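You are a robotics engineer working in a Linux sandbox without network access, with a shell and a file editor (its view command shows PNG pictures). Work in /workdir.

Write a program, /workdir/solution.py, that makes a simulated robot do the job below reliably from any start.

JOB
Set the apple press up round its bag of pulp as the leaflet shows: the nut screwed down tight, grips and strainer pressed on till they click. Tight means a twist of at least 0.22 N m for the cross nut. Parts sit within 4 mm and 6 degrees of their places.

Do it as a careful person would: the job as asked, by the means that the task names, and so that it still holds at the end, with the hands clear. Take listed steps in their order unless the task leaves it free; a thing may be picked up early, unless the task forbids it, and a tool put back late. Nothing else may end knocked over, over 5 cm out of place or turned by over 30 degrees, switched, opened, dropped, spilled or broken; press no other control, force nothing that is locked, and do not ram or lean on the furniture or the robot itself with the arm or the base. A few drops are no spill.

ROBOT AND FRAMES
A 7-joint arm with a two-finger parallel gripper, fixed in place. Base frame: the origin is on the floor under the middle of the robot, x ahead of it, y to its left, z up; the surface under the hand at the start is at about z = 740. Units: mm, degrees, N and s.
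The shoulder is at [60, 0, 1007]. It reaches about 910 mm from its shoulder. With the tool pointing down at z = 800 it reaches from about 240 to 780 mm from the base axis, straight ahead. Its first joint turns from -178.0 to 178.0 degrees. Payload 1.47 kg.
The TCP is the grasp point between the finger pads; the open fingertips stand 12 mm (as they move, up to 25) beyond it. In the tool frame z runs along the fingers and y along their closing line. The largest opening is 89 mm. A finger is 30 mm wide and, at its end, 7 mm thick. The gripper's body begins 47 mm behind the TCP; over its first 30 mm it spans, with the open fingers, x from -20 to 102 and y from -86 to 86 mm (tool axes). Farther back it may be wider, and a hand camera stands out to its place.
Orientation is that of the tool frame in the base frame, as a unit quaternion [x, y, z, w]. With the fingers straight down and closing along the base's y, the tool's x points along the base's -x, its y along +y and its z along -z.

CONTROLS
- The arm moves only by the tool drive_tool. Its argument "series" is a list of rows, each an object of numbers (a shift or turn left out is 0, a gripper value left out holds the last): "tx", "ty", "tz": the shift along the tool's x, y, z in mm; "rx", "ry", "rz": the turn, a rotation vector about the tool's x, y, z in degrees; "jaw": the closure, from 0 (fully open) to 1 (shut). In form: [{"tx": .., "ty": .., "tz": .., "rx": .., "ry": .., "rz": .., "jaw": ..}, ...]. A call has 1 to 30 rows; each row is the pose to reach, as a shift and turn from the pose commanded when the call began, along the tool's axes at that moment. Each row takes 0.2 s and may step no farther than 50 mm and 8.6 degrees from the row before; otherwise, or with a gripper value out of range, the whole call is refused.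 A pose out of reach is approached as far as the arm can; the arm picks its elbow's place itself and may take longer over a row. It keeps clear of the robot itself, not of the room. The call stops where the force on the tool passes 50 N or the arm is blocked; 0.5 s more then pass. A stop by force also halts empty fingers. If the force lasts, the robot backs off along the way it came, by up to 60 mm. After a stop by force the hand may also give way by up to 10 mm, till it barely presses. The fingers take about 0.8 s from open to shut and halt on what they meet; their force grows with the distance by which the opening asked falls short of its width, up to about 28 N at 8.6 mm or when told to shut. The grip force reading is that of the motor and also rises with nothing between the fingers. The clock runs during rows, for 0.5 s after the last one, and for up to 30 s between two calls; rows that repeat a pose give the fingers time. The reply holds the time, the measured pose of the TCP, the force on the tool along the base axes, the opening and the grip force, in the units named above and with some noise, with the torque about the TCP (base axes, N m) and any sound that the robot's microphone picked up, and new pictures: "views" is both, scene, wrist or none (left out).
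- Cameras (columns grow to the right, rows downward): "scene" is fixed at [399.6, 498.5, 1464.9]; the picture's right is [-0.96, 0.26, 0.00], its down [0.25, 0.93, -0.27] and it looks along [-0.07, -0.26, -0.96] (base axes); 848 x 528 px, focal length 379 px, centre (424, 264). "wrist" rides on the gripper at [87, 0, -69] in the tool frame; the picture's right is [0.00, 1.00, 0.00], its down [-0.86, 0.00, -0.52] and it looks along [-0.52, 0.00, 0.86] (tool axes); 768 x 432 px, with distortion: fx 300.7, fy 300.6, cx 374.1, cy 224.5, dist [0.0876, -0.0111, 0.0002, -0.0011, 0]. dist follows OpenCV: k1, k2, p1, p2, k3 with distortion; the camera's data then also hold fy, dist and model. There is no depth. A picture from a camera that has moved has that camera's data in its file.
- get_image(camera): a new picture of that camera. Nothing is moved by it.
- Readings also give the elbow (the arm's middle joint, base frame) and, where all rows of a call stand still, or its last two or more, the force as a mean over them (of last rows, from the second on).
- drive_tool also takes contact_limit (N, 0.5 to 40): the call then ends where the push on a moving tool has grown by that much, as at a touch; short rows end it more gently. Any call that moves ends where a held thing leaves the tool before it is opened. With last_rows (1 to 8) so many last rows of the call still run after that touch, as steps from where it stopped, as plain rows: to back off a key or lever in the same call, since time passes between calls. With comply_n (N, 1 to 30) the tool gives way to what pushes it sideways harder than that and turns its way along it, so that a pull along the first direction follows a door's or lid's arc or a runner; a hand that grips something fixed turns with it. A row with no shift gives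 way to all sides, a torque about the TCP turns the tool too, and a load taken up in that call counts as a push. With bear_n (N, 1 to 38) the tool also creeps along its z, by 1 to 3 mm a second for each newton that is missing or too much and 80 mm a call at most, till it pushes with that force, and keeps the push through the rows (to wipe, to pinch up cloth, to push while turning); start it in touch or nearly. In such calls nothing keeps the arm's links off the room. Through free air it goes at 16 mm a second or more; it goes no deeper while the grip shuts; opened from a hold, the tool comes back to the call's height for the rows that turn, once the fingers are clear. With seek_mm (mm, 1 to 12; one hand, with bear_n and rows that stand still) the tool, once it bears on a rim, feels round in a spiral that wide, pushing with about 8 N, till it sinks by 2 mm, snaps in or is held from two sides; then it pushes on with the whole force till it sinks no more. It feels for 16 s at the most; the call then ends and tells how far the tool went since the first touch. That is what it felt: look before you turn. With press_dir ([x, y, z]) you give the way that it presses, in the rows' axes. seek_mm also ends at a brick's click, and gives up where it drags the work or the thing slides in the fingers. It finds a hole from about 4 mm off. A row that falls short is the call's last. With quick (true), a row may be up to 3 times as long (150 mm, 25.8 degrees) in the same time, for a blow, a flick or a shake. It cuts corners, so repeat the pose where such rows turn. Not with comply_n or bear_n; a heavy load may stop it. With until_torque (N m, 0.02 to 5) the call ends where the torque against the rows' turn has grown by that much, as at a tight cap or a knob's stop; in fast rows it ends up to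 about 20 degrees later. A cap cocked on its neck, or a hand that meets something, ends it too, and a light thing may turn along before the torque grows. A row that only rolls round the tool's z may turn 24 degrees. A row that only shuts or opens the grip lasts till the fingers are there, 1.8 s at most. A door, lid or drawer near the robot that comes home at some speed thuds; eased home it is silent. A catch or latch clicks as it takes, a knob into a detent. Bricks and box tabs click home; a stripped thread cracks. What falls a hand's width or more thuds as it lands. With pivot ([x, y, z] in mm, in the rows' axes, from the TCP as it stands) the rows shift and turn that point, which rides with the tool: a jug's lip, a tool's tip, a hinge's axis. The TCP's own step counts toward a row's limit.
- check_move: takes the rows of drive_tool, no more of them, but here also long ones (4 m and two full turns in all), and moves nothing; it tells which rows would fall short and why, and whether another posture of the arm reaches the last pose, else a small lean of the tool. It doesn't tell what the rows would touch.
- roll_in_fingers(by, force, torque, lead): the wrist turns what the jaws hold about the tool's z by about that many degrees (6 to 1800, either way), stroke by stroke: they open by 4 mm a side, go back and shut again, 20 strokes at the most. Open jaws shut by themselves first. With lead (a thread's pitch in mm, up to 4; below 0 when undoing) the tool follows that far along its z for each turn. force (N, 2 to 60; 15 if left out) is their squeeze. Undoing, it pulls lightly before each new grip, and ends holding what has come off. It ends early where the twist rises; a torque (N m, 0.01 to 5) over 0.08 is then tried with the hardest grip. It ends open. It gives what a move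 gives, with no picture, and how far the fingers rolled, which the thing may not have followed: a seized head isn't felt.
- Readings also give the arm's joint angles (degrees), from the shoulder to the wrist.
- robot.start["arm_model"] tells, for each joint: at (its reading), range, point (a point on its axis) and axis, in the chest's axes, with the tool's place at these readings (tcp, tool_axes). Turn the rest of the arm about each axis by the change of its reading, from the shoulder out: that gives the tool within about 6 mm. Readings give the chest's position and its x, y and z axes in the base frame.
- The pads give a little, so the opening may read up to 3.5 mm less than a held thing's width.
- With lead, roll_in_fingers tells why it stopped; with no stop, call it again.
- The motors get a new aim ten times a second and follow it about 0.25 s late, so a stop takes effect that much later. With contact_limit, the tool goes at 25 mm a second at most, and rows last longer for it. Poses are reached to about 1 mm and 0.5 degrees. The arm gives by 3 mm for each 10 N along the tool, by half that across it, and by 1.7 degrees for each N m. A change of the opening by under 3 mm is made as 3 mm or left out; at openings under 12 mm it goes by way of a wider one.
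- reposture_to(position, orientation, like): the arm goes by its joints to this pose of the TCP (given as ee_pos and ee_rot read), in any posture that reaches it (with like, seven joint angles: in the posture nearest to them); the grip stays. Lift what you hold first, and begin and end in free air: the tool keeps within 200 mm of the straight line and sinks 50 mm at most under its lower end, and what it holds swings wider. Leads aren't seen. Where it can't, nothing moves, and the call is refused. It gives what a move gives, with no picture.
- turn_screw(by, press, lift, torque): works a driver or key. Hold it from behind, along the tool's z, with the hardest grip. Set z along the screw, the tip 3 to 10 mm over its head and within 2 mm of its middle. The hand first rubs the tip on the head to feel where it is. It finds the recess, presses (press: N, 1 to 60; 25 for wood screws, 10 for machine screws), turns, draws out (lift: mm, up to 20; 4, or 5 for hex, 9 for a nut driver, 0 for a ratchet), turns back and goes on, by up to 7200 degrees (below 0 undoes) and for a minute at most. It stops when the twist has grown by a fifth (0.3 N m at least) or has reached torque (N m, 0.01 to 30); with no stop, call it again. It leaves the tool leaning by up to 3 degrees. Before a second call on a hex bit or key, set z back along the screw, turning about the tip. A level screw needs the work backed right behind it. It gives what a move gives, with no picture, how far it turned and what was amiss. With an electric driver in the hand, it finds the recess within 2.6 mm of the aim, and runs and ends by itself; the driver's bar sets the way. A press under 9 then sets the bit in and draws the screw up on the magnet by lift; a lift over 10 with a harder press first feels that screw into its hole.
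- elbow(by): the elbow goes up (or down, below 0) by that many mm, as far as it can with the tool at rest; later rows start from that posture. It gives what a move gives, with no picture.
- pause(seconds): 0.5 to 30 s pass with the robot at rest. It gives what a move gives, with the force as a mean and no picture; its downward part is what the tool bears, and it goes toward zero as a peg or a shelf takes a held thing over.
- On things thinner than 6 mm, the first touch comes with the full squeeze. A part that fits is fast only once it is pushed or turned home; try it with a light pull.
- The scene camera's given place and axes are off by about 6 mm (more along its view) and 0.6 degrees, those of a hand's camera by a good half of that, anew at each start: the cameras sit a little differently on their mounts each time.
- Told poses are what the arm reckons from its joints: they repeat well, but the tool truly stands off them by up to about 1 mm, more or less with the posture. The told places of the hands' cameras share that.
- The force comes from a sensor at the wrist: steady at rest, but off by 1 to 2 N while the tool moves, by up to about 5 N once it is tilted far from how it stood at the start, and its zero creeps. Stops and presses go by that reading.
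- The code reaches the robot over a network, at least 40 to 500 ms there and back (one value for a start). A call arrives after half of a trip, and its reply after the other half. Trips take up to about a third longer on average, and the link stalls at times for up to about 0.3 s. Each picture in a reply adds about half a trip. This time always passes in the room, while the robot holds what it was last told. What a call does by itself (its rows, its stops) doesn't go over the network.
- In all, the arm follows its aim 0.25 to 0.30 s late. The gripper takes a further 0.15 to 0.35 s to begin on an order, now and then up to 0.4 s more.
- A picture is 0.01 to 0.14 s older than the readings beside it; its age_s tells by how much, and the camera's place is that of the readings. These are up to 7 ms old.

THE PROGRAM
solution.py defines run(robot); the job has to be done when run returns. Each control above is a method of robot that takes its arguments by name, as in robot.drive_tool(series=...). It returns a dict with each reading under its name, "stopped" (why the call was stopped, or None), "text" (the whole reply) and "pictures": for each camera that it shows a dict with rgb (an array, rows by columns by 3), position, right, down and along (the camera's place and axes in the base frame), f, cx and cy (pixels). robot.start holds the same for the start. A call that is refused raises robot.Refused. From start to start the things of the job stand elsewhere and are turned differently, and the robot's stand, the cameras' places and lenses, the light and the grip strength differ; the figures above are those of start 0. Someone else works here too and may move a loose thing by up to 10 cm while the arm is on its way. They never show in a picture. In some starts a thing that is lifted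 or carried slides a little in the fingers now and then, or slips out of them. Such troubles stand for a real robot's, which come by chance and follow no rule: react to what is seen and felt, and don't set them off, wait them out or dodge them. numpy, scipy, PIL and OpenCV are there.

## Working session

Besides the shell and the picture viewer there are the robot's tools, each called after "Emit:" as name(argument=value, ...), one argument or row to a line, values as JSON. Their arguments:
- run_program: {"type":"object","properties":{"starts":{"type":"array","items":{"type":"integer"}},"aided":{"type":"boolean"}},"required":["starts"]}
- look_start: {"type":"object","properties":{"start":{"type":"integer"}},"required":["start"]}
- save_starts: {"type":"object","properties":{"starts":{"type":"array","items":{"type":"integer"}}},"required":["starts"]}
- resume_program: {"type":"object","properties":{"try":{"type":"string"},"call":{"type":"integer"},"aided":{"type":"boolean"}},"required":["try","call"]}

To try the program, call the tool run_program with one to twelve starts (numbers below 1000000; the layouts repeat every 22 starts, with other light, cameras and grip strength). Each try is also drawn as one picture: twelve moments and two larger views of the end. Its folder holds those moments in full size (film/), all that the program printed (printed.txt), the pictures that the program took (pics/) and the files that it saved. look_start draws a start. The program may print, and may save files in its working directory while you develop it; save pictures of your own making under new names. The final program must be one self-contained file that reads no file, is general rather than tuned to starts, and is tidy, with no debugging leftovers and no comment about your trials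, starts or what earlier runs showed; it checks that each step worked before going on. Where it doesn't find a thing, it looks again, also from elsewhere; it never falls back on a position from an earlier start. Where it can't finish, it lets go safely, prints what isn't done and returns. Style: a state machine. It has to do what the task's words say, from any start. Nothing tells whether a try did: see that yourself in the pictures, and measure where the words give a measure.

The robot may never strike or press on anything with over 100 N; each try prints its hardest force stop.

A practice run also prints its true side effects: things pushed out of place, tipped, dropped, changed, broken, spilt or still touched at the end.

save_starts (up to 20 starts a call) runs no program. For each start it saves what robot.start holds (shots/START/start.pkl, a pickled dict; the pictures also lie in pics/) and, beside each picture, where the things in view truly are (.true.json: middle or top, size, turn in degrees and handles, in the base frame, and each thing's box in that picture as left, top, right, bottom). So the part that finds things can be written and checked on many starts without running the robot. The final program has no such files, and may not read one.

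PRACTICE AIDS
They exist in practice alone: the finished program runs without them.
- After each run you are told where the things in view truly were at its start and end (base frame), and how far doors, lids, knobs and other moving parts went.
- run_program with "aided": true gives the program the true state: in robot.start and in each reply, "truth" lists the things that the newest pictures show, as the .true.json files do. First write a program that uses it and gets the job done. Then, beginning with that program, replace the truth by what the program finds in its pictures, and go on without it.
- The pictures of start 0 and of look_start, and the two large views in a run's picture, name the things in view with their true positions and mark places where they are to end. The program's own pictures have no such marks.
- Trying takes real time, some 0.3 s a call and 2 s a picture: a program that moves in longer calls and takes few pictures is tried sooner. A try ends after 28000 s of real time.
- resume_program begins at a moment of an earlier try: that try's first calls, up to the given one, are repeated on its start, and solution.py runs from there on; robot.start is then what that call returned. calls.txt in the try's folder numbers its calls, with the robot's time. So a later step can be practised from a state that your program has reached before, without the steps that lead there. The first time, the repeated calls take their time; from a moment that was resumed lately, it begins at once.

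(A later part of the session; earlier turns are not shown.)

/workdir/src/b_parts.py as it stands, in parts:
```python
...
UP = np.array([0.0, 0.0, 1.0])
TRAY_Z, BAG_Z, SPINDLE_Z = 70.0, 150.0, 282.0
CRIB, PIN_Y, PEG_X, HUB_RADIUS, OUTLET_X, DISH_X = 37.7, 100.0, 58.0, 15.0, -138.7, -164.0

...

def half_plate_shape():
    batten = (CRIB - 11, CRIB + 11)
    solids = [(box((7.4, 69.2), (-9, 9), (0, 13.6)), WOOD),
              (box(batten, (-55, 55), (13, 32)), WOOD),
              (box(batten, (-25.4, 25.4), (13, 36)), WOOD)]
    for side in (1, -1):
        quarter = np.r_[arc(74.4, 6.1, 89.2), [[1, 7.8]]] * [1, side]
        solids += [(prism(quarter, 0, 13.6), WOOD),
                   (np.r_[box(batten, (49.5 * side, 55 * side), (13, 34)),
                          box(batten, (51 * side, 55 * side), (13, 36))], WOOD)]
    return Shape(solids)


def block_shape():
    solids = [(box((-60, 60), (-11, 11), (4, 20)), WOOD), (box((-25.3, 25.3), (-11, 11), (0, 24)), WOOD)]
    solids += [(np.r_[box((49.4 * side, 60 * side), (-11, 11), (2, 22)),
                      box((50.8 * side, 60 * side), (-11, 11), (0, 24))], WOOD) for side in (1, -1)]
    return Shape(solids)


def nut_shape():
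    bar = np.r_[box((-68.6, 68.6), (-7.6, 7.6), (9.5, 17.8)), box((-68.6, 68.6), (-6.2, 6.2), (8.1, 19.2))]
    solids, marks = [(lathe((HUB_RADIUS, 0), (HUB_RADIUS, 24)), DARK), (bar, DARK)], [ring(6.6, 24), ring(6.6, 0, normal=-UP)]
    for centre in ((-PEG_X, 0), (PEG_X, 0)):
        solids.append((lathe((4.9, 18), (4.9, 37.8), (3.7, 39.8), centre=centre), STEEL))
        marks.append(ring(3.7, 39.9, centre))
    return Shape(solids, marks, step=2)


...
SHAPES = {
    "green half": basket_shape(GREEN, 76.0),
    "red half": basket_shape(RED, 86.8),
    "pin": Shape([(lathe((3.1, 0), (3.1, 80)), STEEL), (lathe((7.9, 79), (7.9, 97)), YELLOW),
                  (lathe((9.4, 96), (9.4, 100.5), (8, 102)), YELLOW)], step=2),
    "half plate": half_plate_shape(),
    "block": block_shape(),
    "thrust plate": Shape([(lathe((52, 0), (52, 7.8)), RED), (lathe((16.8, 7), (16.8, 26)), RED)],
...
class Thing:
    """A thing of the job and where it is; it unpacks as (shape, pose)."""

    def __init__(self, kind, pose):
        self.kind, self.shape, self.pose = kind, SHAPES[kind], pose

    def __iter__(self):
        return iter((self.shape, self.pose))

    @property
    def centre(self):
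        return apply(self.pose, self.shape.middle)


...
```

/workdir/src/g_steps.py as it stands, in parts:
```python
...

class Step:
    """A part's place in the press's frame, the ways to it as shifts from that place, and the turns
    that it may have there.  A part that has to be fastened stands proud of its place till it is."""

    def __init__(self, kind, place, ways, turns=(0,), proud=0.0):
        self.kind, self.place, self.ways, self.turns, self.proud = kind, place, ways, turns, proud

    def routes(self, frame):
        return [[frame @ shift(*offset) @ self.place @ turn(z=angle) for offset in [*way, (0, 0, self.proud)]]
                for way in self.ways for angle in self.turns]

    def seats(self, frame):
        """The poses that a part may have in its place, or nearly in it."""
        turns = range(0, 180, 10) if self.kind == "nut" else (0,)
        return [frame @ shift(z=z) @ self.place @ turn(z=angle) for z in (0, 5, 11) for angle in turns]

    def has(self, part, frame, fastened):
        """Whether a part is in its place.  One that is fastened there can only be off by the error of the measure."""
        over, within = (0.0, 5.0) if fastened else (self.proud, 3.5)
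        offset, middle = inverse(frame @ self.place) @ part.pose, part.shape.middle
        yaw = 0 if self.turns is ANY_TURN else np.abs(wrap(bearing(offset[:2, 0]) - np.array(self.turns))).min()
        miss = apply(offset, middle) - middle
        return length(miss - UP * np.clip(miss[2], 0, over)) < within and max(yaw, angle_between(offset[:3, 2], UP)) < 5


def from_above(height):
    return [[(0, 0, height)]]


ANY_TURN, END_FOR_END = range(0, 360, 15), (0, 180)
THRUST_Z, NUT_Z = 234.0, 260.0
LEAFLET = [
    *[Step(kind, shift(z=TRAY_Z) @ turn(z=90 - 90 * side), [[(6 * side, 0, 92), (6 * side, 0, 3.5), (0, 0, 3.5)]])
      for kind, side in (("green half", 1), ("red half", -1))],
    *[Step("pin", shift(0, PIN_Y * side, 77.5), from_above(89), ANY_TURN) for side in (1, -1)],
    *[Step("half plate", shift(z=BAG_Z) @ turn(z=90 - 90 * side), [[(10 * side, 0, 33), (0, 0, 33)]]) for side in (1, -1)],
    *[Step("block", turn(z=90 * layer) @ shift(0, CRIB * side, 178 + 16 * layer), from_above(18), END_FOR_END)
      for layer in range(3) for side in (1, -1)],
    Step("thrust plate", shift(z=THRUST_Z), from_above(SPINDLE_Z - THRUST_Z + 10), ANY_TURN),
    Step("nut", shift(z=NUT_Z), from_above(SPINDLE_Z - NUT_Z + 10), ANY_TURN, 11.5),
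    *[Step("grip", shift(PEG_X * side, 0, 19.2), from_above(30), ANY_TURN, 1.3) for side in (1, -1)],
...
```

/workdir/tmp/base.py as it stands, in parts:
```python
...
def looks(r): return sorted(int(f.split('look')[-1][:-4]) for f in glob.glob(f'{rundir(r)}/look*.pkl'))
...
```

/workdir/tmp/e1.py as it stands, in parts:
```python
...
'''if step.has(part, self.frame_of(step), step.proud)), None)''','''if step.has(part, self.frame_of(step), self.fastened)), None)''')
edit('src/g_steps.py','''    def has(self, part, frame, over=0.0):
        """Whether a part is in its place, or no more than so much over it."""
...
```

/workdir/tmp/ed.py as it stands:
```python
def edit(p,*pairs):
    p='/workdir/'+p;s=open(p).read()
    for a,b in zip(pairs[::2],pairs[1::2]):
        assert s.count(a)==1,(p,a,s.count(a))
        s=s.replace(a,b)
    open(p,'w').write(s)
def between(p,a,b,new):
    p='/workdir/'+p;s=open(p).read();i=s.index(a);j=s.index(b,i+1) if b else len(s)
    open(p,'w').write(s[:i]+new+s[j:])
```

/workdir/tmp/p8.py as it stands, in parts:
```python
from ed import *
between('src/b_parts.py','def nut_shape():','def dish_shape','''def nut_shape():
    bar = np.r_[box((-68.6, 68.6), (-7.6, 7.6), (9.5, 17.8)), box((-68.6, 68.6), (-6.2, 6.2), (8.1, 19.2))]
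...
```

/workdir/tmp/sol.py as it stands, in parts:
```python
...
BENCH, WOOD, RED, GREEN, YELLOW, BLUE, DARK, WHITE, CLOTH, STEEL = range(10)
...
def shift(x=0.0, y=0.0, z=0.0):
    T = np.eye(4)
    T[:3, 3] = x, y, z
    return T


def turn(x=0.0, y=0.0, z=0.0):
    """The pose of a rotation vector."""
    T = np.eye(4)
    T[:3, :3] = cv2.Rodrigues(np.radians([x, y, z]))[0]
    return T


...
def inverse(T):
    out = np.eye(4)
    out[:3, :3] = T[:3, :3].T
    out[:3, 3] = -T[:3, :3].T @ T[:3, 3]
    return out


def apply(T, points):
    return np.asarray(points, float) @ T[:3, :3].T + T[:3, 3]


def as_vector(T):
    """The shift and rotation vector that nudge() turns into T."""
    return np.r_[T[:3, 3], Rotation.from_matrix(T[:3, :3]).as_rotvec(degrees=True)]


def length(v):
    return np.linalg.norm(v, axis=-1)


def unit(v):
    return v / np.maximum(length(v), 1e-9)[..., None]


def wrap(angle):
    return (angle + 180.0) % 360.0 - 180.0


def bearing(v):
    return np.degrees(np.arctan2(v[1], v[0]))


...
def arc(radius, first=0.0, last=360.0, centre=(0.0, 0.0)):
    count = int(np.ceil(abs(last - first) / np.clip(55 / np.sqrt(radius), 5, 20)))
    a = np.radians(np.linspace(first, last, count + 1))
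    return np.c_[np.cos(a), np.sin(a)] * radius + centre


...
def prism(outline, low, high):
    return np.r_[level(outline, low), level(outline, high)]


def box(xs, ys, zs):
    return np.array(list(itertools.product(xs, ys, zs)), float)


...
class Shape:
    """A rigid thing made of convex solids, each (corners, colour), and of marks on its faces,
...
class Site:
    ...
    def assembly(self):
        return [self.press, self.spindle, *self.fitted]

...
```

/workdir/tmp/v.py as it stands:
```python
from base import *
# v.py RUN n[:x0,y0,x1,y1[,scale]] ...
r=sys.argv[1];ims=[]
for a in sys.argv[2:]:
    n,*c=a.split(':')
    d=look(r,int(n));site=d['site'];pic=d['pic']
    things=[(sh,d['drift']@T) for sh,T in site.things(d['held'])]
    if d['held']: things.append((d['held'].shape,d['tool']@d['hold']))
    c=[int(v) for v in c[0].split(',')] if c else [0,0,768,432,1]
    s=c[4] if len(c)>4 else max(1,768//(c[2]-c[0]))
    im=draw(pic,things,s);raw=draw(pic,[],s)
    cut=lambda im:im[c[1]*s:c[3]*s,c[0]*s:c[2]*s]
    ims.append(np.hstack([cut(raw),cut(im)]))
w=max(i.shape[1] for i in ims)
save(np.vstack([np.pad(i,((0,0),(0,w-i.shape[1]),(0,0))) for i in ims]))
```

View /workdir/tmp/a.png

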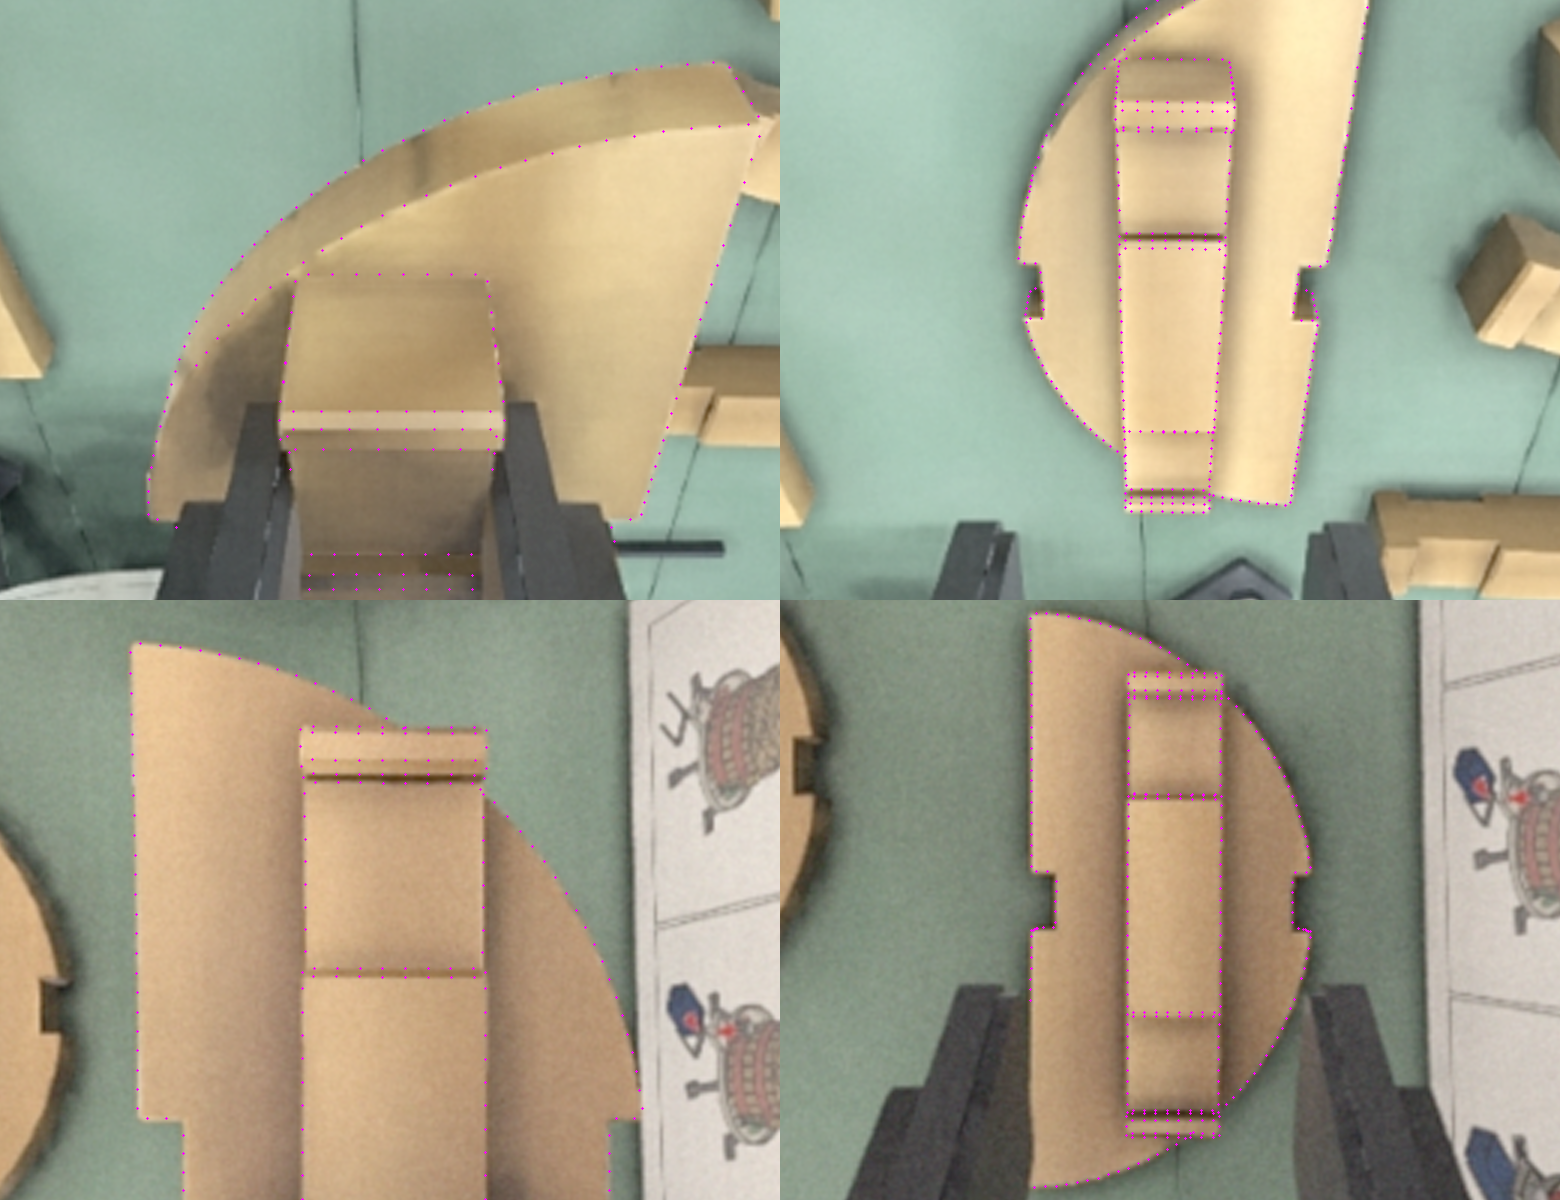

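```bash
cd /workdir; for a in "2 31 43" "3 378 381" "5 106 123" "5 663 687" "9 38 45" "11 94 104" "11 386 394"; do set -- $a; echo "== start $1"; ./lg 018_start$1 $2 $3 420 | grep -v "^plan\|^approach\|^grasp"; done; sed -n '41,44p' runs/018_start2/calls.txt | cut -c1-300; head -3 runs/018_start2/calls.txt | cut -c1-200
```

```text
== start 2

lift #38: | lifted 14.00 [0.2 0.1 -1.8] [-0.05 0.02 0.00] | look 41 | hold 0.64 1 [-0.33 0.75 -0.13 0.13 -0.30 0.21]
carry #41: | drive_tool.heard: thud | STOP drive_tool: stopped in row 4: the held thing left the tool | TROUBLE the arm was stopped on its way
recover #42: | drive_tool.out of reach, approached as far as the arm can: row 5 (row 5: the arm is stretched; short by 21.0 mm and 0.0 degrees)
== start 3

carry #378: | drive_tool.heard: thud | STOP drive_tool: stopped in row 7: the held thing left the tool | TROUBLE the arm was stopped on its way
== start 5

search #110: | look 114 | look 118 | drive_tool.stops so far: 1, the hardest at 50 N | STOP drive_tool: stopped in row 8: the force on the tool passed its limit at 50 N (the readings are from after the stop) | TROUBLE the arm was stopped on its way
recover #121: | pause.stops so far: 1, the hardest at 50 N | drive_tool.stops so far: 1, the hardest at 50 N
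search #123: | searched [('rack', 1)]
== start 5

lift #670: | drive_tool.stops so far: 1, the hardest at 50 N | drive_tool.stops so far: 1, the hardest at 50 N | STOP drive_tool: stopped in row 8: the held thing left the tool | TROUBLE the arm was stopped on its way
recover #672: | pause.stops so far: 1, the hardest at 50 N | drive_tool.stops so far: 1, the hardest at 50 N | drive_tool.stops so far: 1, the hardest at 50 N
search #675: | drive_tool.stops so far: 1, the hardest at 50 N | reposture_to.stops so far: 1, the hardest at 50 N | drive_tool.stops so far: 1, the hardest at 50 N | look 679 | drive_tool.stops so far: 1, the hardest at 50 N | reposture_to.stops so far: 1, the hardest at 50 N | drive_tool.stops so far: 1, the hardest at 50 N | look 683 | drive_tool.stops so far: 1, the hardest at 50 N | reposture_to.stops so far: 1,
== start 9

lift #38: | lifted 14.10 [0.1 -0.4 -1.8] [0.05 0.06 0.00] | look 41 | hold 0.58 1 [1.3 -0.6 -0.5 0.4 0.3 -0.2]
carry #41: | drive_tool.heard: thud | STOP drive_tool: stopped in row 8: the held thing left the tool | TROUBLE the arm was stopped on its way
recover #42: | drive_tool.out of reach, approached as far as the arm can: row 5 (row 5: the arm is stretched; short by 17.0 mm and 0.0 degrees)
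search #45: | look 48 | look 52 | look 56 | searched []
== start 11

lift #96: | lifted 18.30 [0.00 -0.30 -0.70] [0.04 0.01 0.00] | look 99 | hold 0.78 1 [0.23 -0.43 0.47 -0.96 0.88 0.11]
carry #99: | reposture_to.heard: thud | STOP reposture_to: the held thing left the tool | TROUBLE the arm was stopped on its way
search #104: | look 107 | look 111 | look 115 | searched []
== start 11

lift #387: | lifted 18.80 [-0.50 -0.10 -0.60] [0.02 -0.08 0.01] | look 390 | hold 0.51 8 [-1.2 -0.3 -0.8 0.3 20.8 0.4]
carry #390: | reposture_to.heard: thud | STOP reposture_to: the held thing left the tool | TROUBLE the arm was stopped on its way
recover #392: | drive_tool.out of reach, approached as far as the arm can: row 5 (row 5: the arm is stretched; short by 11.0 mm and 0.0 degrees)
41 93.9 s get_image
42 96.0 s drive_tool
43 97.8 s pause
44 99.3 s drive_tool
1 0.3 s get_image
2 4.5 s reposture_to
3 5.7 s drive_tool
```

View /workdir/runs/018_start2/film.png

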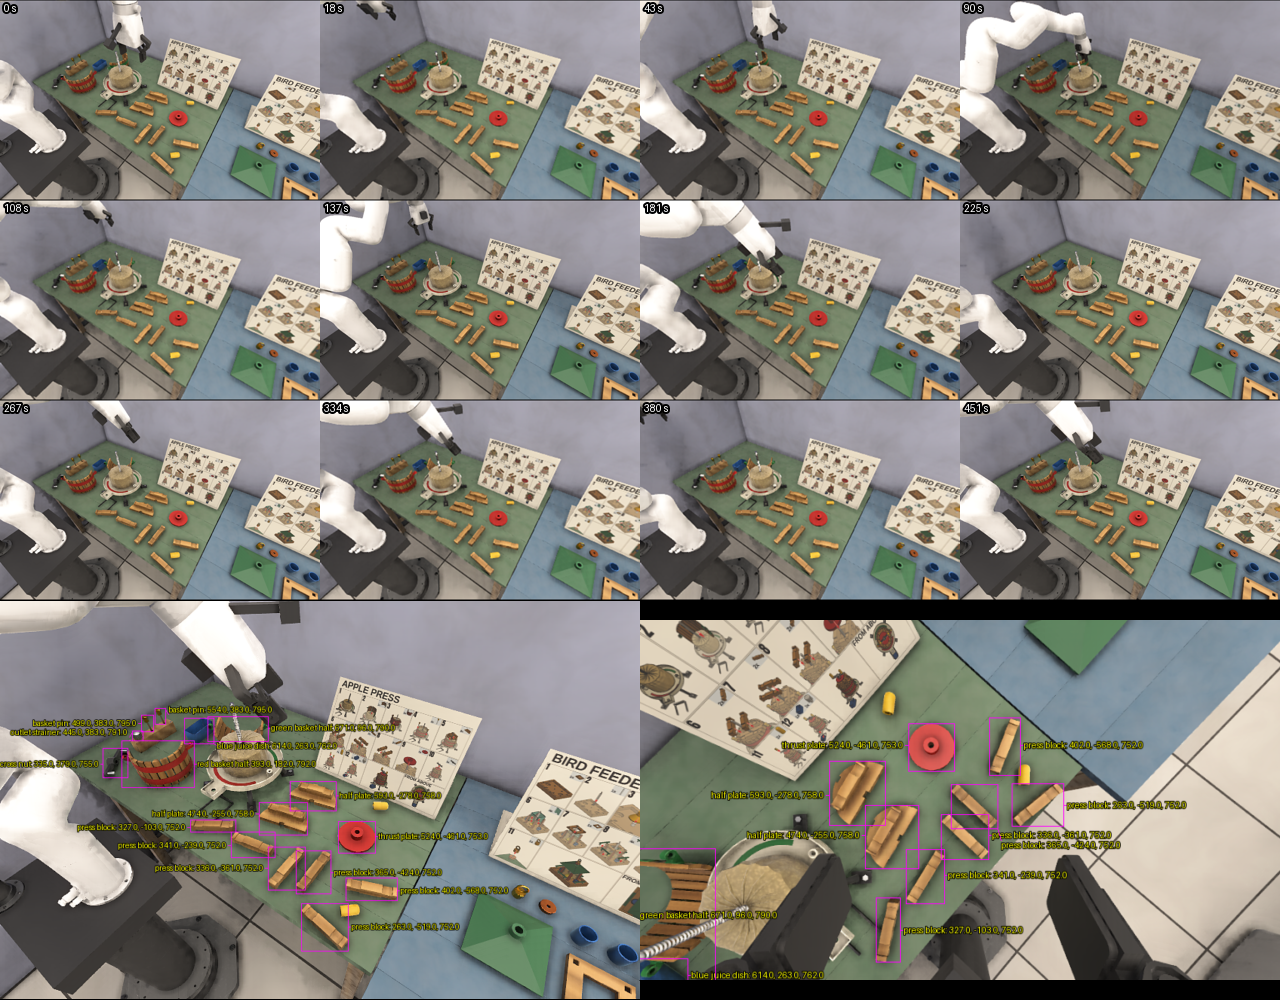

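```bash
cd /workdir; ./lg 018_start5 106 110 500; echo; ./lg 018_start0 455 560 330 | cut -c1-330; python3 tmp/st.py 018_start0 nut,thrust | cut -c1-160
```

```text
plan #106: | plan pin fit it 1.23 [498.1 433.6 793.7] [5.7 5.7 88.0] [-0.00 -1.00]
approach #106: | look 110 | seen 0.68 [-0.8 -1.3 -0.0]
search #110: | look 114 | look 118 | drive_tool.stops so far: 1, the hardest at 50 N | STOP drive_tool: stopped in row 8: the force on the tool passed its limit at 50 N (the readings are from after the stop) | TROUBLE the arm was stopped on its way


line_up #456: | look 457 | hold 0.82 1 [-0.09 0.04 0.07 0.19 -0.08 0.02] | press [0.68 -0.85 -0.71 -0.06 -0.02 -0.01]
lower #460: | lowered 0 1.46 True [-0.2 -0.4 -1.4] [-0.39 -0.10]
inspect #464: | look 465 | press [0.7 -1.0 -0.7 -0.0 -0.1 -0.0] | placed 0.77 [0.4 0.5 0.3 0.3 -0.0 134.3]
plan #465: | plan nut shift it on the bench 1.60 [11.8 684.2 753.7] [-2.7 7.5 12.0] [0.00 0.00]
approach #465: | look 469 | seen 0.74 [-0.38 -0.33 0.10]
grasp #469: | grasp 23.90 24.00 [0.01 -0.13 0.21 0.15 -0.04 -0.03] [-0.40 0.00 0.50]
lift #473: | lifted 23.90 [-0.1 0.1 -2.6] [-0.06 0.02 -0.02] | look 476 | hold 0.81 1 [-1.0 0.6 -2.5 0.4 1.1 0.2]
line_up #479: | look 480 | hold 0.74 1 [-0.28 0.09 0.16 0.22 -0.07 0.02]
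lower #483: | lowered 0 2.41 True [-0.1 -0.1 -2.6] [-0.01 -0.01]
plan #487: | plan nut tip it upright 4.08 [42.9 481.0 753.4] [-58.0 3.1 32.4] [0.77 -0.64]
approach #487: | look 491 | seen 0.00 [3.4 -6.7 0.1]
search #491: | look 495 | look 499 | look 503 | searched []
plan #503: | plan nut tip it upright 4.07 [42.3 480.9 753.8] [-58.0 3.1 32.4] [0.77 -0.64]
approach #503: | look 507 | seen 0.23 [-1.3 2.3 -0.0]
search #507: | look 511 | look 515 | look 519 | searched []
plan #519: | plan nut tip it upright 4.06 [42.2 481.0 753.7] [-58.0 3.1 32.4] [0.77 -0.64]
approach #519: | look 523 | seen 0.25 [-1.3 1.4 -0.1]
search #523: | look 527 | look 531 | look 535 | searched []
plan #535: | plan nut tip it upright 4.08 [41.9 481.1 753.8] [-58.0 3.1 32.4] [0.77 -0.64]
approach #535: | look 539 | seen 0.25 [0.4 2.2 0.0]
search #539: | look 543 | look 547 | look 551 | searched []
plan #551: | plan nut tip it upright 4.05 [42.2 481.0 753.9] [-58.0 3.1 32.4] [0.77 -0.64]
approach #551: | look 555 | seen 0.00 [5.1 -6.3 -0.0]
search #555: | look 559 | look 563 | look 567 | searched []
018_start0
  #465 nut shi g -2.7 7.5 12 t 0.00 h -1.0,-2.5,1.1 -0.3,0.2,-0.1 L 2 
  #487 nut tip g -58 3.1 32.4 t 0.77 h  L  
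  #503 nut tip g -58 3.1 32.4 t 0.77 h  L  
  #519 nut tip g -58 3.1 32.4 t 0.77 h  L  
  #535 nut tip g -58 3.1 32.4 t 0.77 h  L  
  #551 nut tip g -58 3.1 32.4 t 0.77 h  L  
  #567 nut tip g -58 3.1 32.4 t 0.77 h  L  
  #583 nut tip g -58 3.1 32.4 t 0.77 h  L  
  #599 nut tip g -58 3.1 32.4 t 0.77 h  L  
  #615 nut tip g -58 3.1 32.4 t 0.77 h  L  
  #631 nut tip g -58 3.1 32.4 t 0.77 h  L  
  #647 nut tip g -58 3.1 32.4 t 0.77 h  L  
  #663 nut tip g -58 3.1 32.4 t 0.77 h  L  
  #679 nut tip g -58 3.1 32.4 t 0.77 h  L  
  #695 nut tip g -58 3.1 32.4 t 0.77 h  L  
  #711 nut tip g -58 3.1 32.4 t 0.77 h  L  
```

```bash
cd /workdir/tmp; ../lg 018_start9 56 58 2>/dev/null; python3 - <<'E'
from base import *
for r,ns in(('018_start9',[56,83,99,127,160,182]),('018_start10',[110,152])):
    L=looks(r);print(r,[n for n in L if ns[0]-10<n<ns[-1]+1])
E
python3 v.py 018_start9 83 182 && cp a.png b.png; python3 v.py 018_start10 121 125 2>&1 | tail -1
```

```text
018_start9 [48, 52, 56, 60, 67, 71, 75, 83, 87, 91, 95, 99, 103, 111, 115, 120, 127, 131, 138, 142, 148, 152, 160, 164, 170, 174, 182]
018_start10 [102, 110, 114, 121, 125, 131, 137, 143, 146, 149, 152]
```

```bash
cd /workdir/tmp; python3 v.py 018_start0 507; cp a.png c.png; python3 v.py 018_start5 110; python3 -c "
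import cv2,numpy as np
cv2.imwrite('a.png',np.vstack([cv2.imread(f+'.png') for f in 'cab']))"
```

```text
(no output)
```

View /workdir/tmp/a.png

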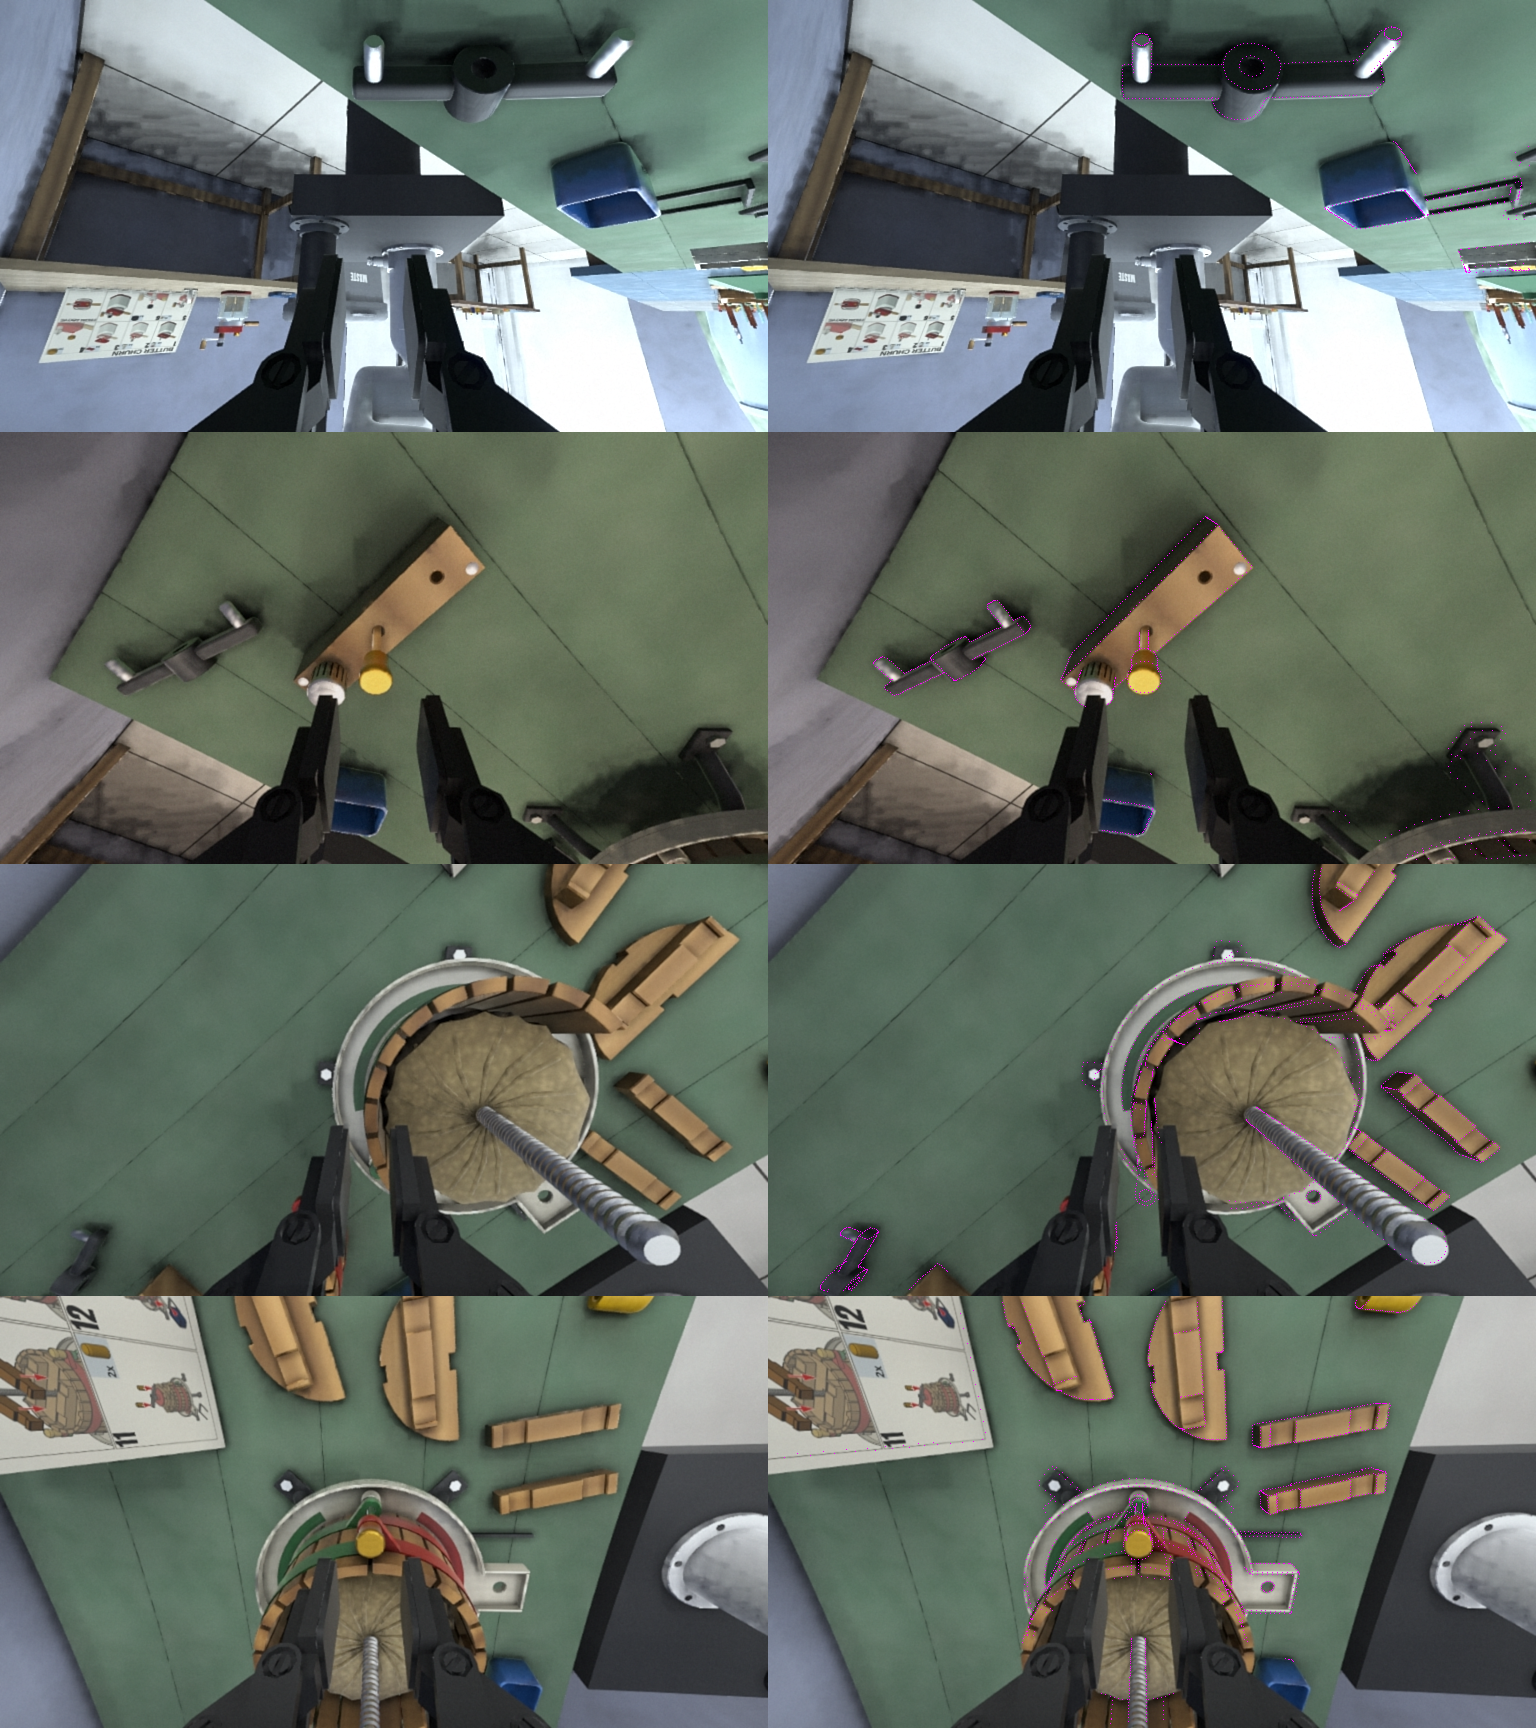

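```bash
cd /workdir; python3 - <<'E'
import sys;sys.path.insert(0,'tmp')
from ed import *
edit('src/b_parts.py',"= 37.7, 100.0, 58.0","= 38.0, 100.0, 58.0")
between('src/b_parts.py',"def half_plate_shape():","def nut_shape():",'''def notched_bar(reach, low, high, underneath):
    """The solids and marks of a bar along x with two bevelled notches on top, and maybe underneath."""
    bevel, depth, half = 1.2, 4.0, (-11, 11)
    inner, outer, foot = CRIB - 11.5, CRIB + 11.5, low + bevel * underneath
    solids = [box((-reach, reach), half, (low + depth * underneath, high - depth))]
    solids += [np.r_[box((a, b), half, (foot, high - bevel)), box((a + bevel, b - bevel), half, (low, high))]
               for a, b in ((-reach, -outer), (-inner, inner), (outer, reach))]
    marks = []
    for side, (x, out) in itertools.product((1, -1), ((reach, 1), (outer, -1), (inner, 1))):
        base = (x + 0.05 * out, (foot if x == reach else high - depth) + 0.05, (out, 0, 0.5 * (x < reach)))
        for at, z, normal in ((x - bevel * out, high, UP), (x, high - bevel, (out, 0, 0.4)), base):
            marks.append((box((side * at,), half, (z,)), unit(np.multiply(normal, (side, 1, 1)))))
    return [(corners, WOOD) for corners in solids], marks


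def half_plate_shape():
    batten, (solids, marks) = shift(CRIB) @ turn(z=90), notched_bar(55, 13.55, 36, False)
    solids = [(apply(batten, corners), WOOD) for corners, _ in solids] + [(box((7.3, 69.1), (-9, 9), (0, 13.6)), WOOD)]
    solids += [(prism(np.r_[arc(74.4, 6.0, 89.3), [[0.9, 7.8]]] * [1, side], 0, 13.6), WOOD) for side in (1, -1)]
    return Shape(solids, [(apply(batten, line), batten[:3, :3] @ normal) for line, normal in marks])


''')
edit('src/b_parts.py','"block": block_shape(),','"block": Shape(*notched_bar(60, 0, 24, True)),',
'''    """A thing of the job and where it is; it unpacks as (shape, pose)."""

    def __init__(self, kind, pose):
        self.kind, self.shape, self.pose = kind, SHAPES[kind], pose
''','''    """A thing of the job and where it is; it unpacks as (shape, pose).  Once it is part of
    the assembly, its seat is where it is meant to be in the press's frame."""

    def __init__(self, kind, pose):
        self.kind, self.shape, self.pose, self.seat = kind, SHAPES[kind], pose, np.eye(4)
''')
between('src/g_steps.py',"class Step:",None,'''class Step:
    """A part's place in the press's frame, the ways to it as shifts from that place, and the turns that it may
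    have there.  Its bearers, each a thing's number in the assembly and a point of it, are what it has to meet.
    A part that has to be fastened stands proud of its place till it is."""

    def __init__(self, kind, place, ways, bearers, turns=(0,), proud=0.0):
        self.kind, self.place, self.ways, self.bearers, self.turns, self.proud = kind, place, ways, bearers, turns, proud

    def frame(self, assembly):
        """The press's frame, moved as the bearers are off their seats."""
        if self.kind == "grip":
            return assembly[NUT].pose
        press = assembly[PRESS].pose
        meant = np.array([point for _, point in self.bearers], float)
        found = np.array([apply(inverse(press) @ assembly[k].pose @ inverse(assembly[k].seat), point) for k, point in self.bearers])
        yaw = wrap(bearing(found[-1] - found[0]) - bearing(meant[-1] - meant[0])) * (length((meant[-1] - meant[0])[:2]) > 10)
        return press @ shift(*found.mean(0)) @ turn(z=yaw) @ shift(*-meant.mean(0))

    def routes(self, frame):
        return [[frame @ shift(*offset) @ self.place @ turn(z=angle) for offset in [*way, (0, 0, self.proud)]]
                for way in self.ways for angle in self.turns]

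    def seats(self, frame):
        """The poses that a part may have in its place, or nearly in it."""
        turns = range(0, 180, 10) if self.kind == "nut" else (0,)
        return [frame @ shift(z=z) @ self.place @ turn(z=angle) for z in (0, 5, 11) for angle in turns]

    def seat_of(self, part, frame):
        """The place, with that of its turns that is nearest to the part's."""
        yaw = bearing((inverse(frame @ self.place) @ part.pose)[:2, 0])
        return self.place @ turn(z=yaw if self.turns is ANY_TURN else min(self.turns, key=lambda angle: abs(wrap(yaw - angle))))

    def has(self, part, frame, fastened):
        """Whether a part is in its place.  One that is fastened there can only be off by the error of the measure."""
        over, within = (0.0, 5.0) if fastened else (self.proud, 3.5)
        offset, middle = inverse(frame @ self.seat_of(part, frame)) @ part.pose, part.shape.middle
        miss = apply(offset, middle) - middle
        if self.kind == "block" and offset[2, 3] + CRIB * abs(offset[2, 0]) + 11 * abs(offset[2, 1]) > 2.4:
            return False
        return length(miss - UP * np.clip(miss[2], 0, over)) < within and length(as_vector(offset)[3:]) < 5


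def from_above(height):
    return [[(0, 0, height)]]


def block_step(layer, side):
    """A block lies in the notches of the two battens or blocks under it."""
    frame, under = turn(z=90 * layer) @ shift(0, CRIB * side, 178 + 16 * layer), HALF_PLATES + 2 * layer
    ends = (CRIB, -CRIB) if layer == 0 else (CRIB, -CRIB)
    return Step("block", frame, from_above(18), [(under + k, apply(frame, (x, 0, 0))) for k, x in enumerate(ends)], END_FOR_END)


ANY_TURN, END_FOR_END = range(0, 360, 15), (0, 180)
PRESS, SPINDLE, BASKET, HALF_PLATES, NUT = 0, 1, 2, 6, 15
THRUST_Z, NUT_Z = 234.0, 260.0
ON_TRAY, ON_SPINDLE = [(PRESS, TRAY_Z * UP)], [(SPINDLE, SPINDLE_Z * UP)]
LEAFLET = [
    *[Step(kind, shift(z=TRAY_Z) @ turn(z=90 - 90 * side), [[(6 * side, 0, 92), (6 * side, 0, 3.5), (0, 0, 3.5)]], ON_TRAY)
      for kind, side in (("green half", 1), ("red half", -1))],
    *[Step("pin", shift(0, PIN_Y * side, 77.5), from_above(89),
           [(k, (0, PIN_Y * side, BAG_Z)) for k in (PRESS, BASKET, BASKET + 1)], ANY_TURN) for side in (1, -1)],
    *[Step("half plate", shift(z=BAG_Z) @ turn(z=90 - 90 * side), [[(10 * side, 0, 33), (0, 0, 33)]],
           [(SPINDLE, BAG_Z * UP), (BASKET + (side < 0), (72 * side, 0, BAG_Z))]) for side in (1, -1)],
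    *[block_step(layer, side) for layer in range(3) for side in (1, -1)],
    Step("thrust plate", shift(z=THRUST_Z), from_above(SPINDLE_Z - THRUST_Z + 10), ON_SPINDLE, ANY_TURN),
    Step("nut", shift(z=NUT_Z), from_above(SPINDLE_Z - NUT_Z + 10), ON_SPINDLE, ANY_TURN, 11.5),
    *[Step("grip", shift(PEG_X * side, 0, 19.2), from_above(30), [(NUT, None)], ANY_TURN, 1.3) for side in (1, -1)],
    Step("dish", shift(DISH_X), [[(x, y, 9), (0, 0, 9)] for x, y in ((-58, 0), (-14, 62), (-14, -62))], ON_TRAY, END_FOR_END),
    Step("strainer", shift(OUTLET_X, 0, 58), from_above(26), ON_TRAY, ANY_TURN, 1.0),
]
''')
edit('src/g_steps.py',"    ends = (CRIB, -CRIB) if layer == 0 else (CRIB, -CRIB)\n","","enumerate(ends)]","enumerate((CRIB, -CRIB))]")
E
cd tmp; python3 - <<'E'
from base import *
for i,s in enumerate(LEAFLET):
    if s.kind=='block': print(i+2,s.place[:3,3],[(k,np.round(p),LEAFLET[k-2].place[:3,3].round(),apply(LEAFLET[k-2].place,SHAPES[LEAFLET[k-2].kind].middle).round()) for k,p in s.bearers])
E
```

```text
8 [  0.  38. 178.] [(6, array([ 38.,  38., 178.]), array([  0.,   0., 150.]), array([ 37.,   0., 168.])), (7, array([-38.,  38., 178.]), array([  0.,   0., 150.]), array([-37.,   0., 168.]))]
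9 [  0. -38. 178.] [(6, array([ 38., -38., 178.]), array([  0.,   0., 150.]), array([ 37.,   0., 168.])), (7, array([-38., -38., 178.]), array([  0.,   0., 150.]), array([-37.,   0., 168.]))]
10 [-38.   0. 194.] [(8, array([-38.,  38., 194.]), array([  0.,  38., 178.]), array([  0.,  38., 190.])), (9, array([-38., -38., 194.]), array([  0., -38., 178.]), array([  0., -38., 190.]))]
11 [ 38.  -0. 194.] [(8, array([ 38.,  38., 194.]), array([  0.,  38., 178.]), array([  0.,  38., 190.])), (9, array([ 38., -38., 194.]), array([  0., -38., 178.]), array([  0., -38., 190.]))]
12 [ -0. -38. 210.] [(10, array([-38., -38., 210.]), array([-38.,   0., 194.]), array([-38.,   0., 206.])), (11, array([ 38., -38., 210.]), array([ 38.,  -0., 194.]), array([ 38.,  -0., 206.]))]
13 [  0.  38. 210.] [(10, array([-38.,  38., 210.]), array([-38.,   0., 194.]), array([-38.,   0., 206.])), (11, array([ 38.,  38., 210.]), array([ 38.,  -0., 194.]), array([ 38.,  -0., 206.]))]
```

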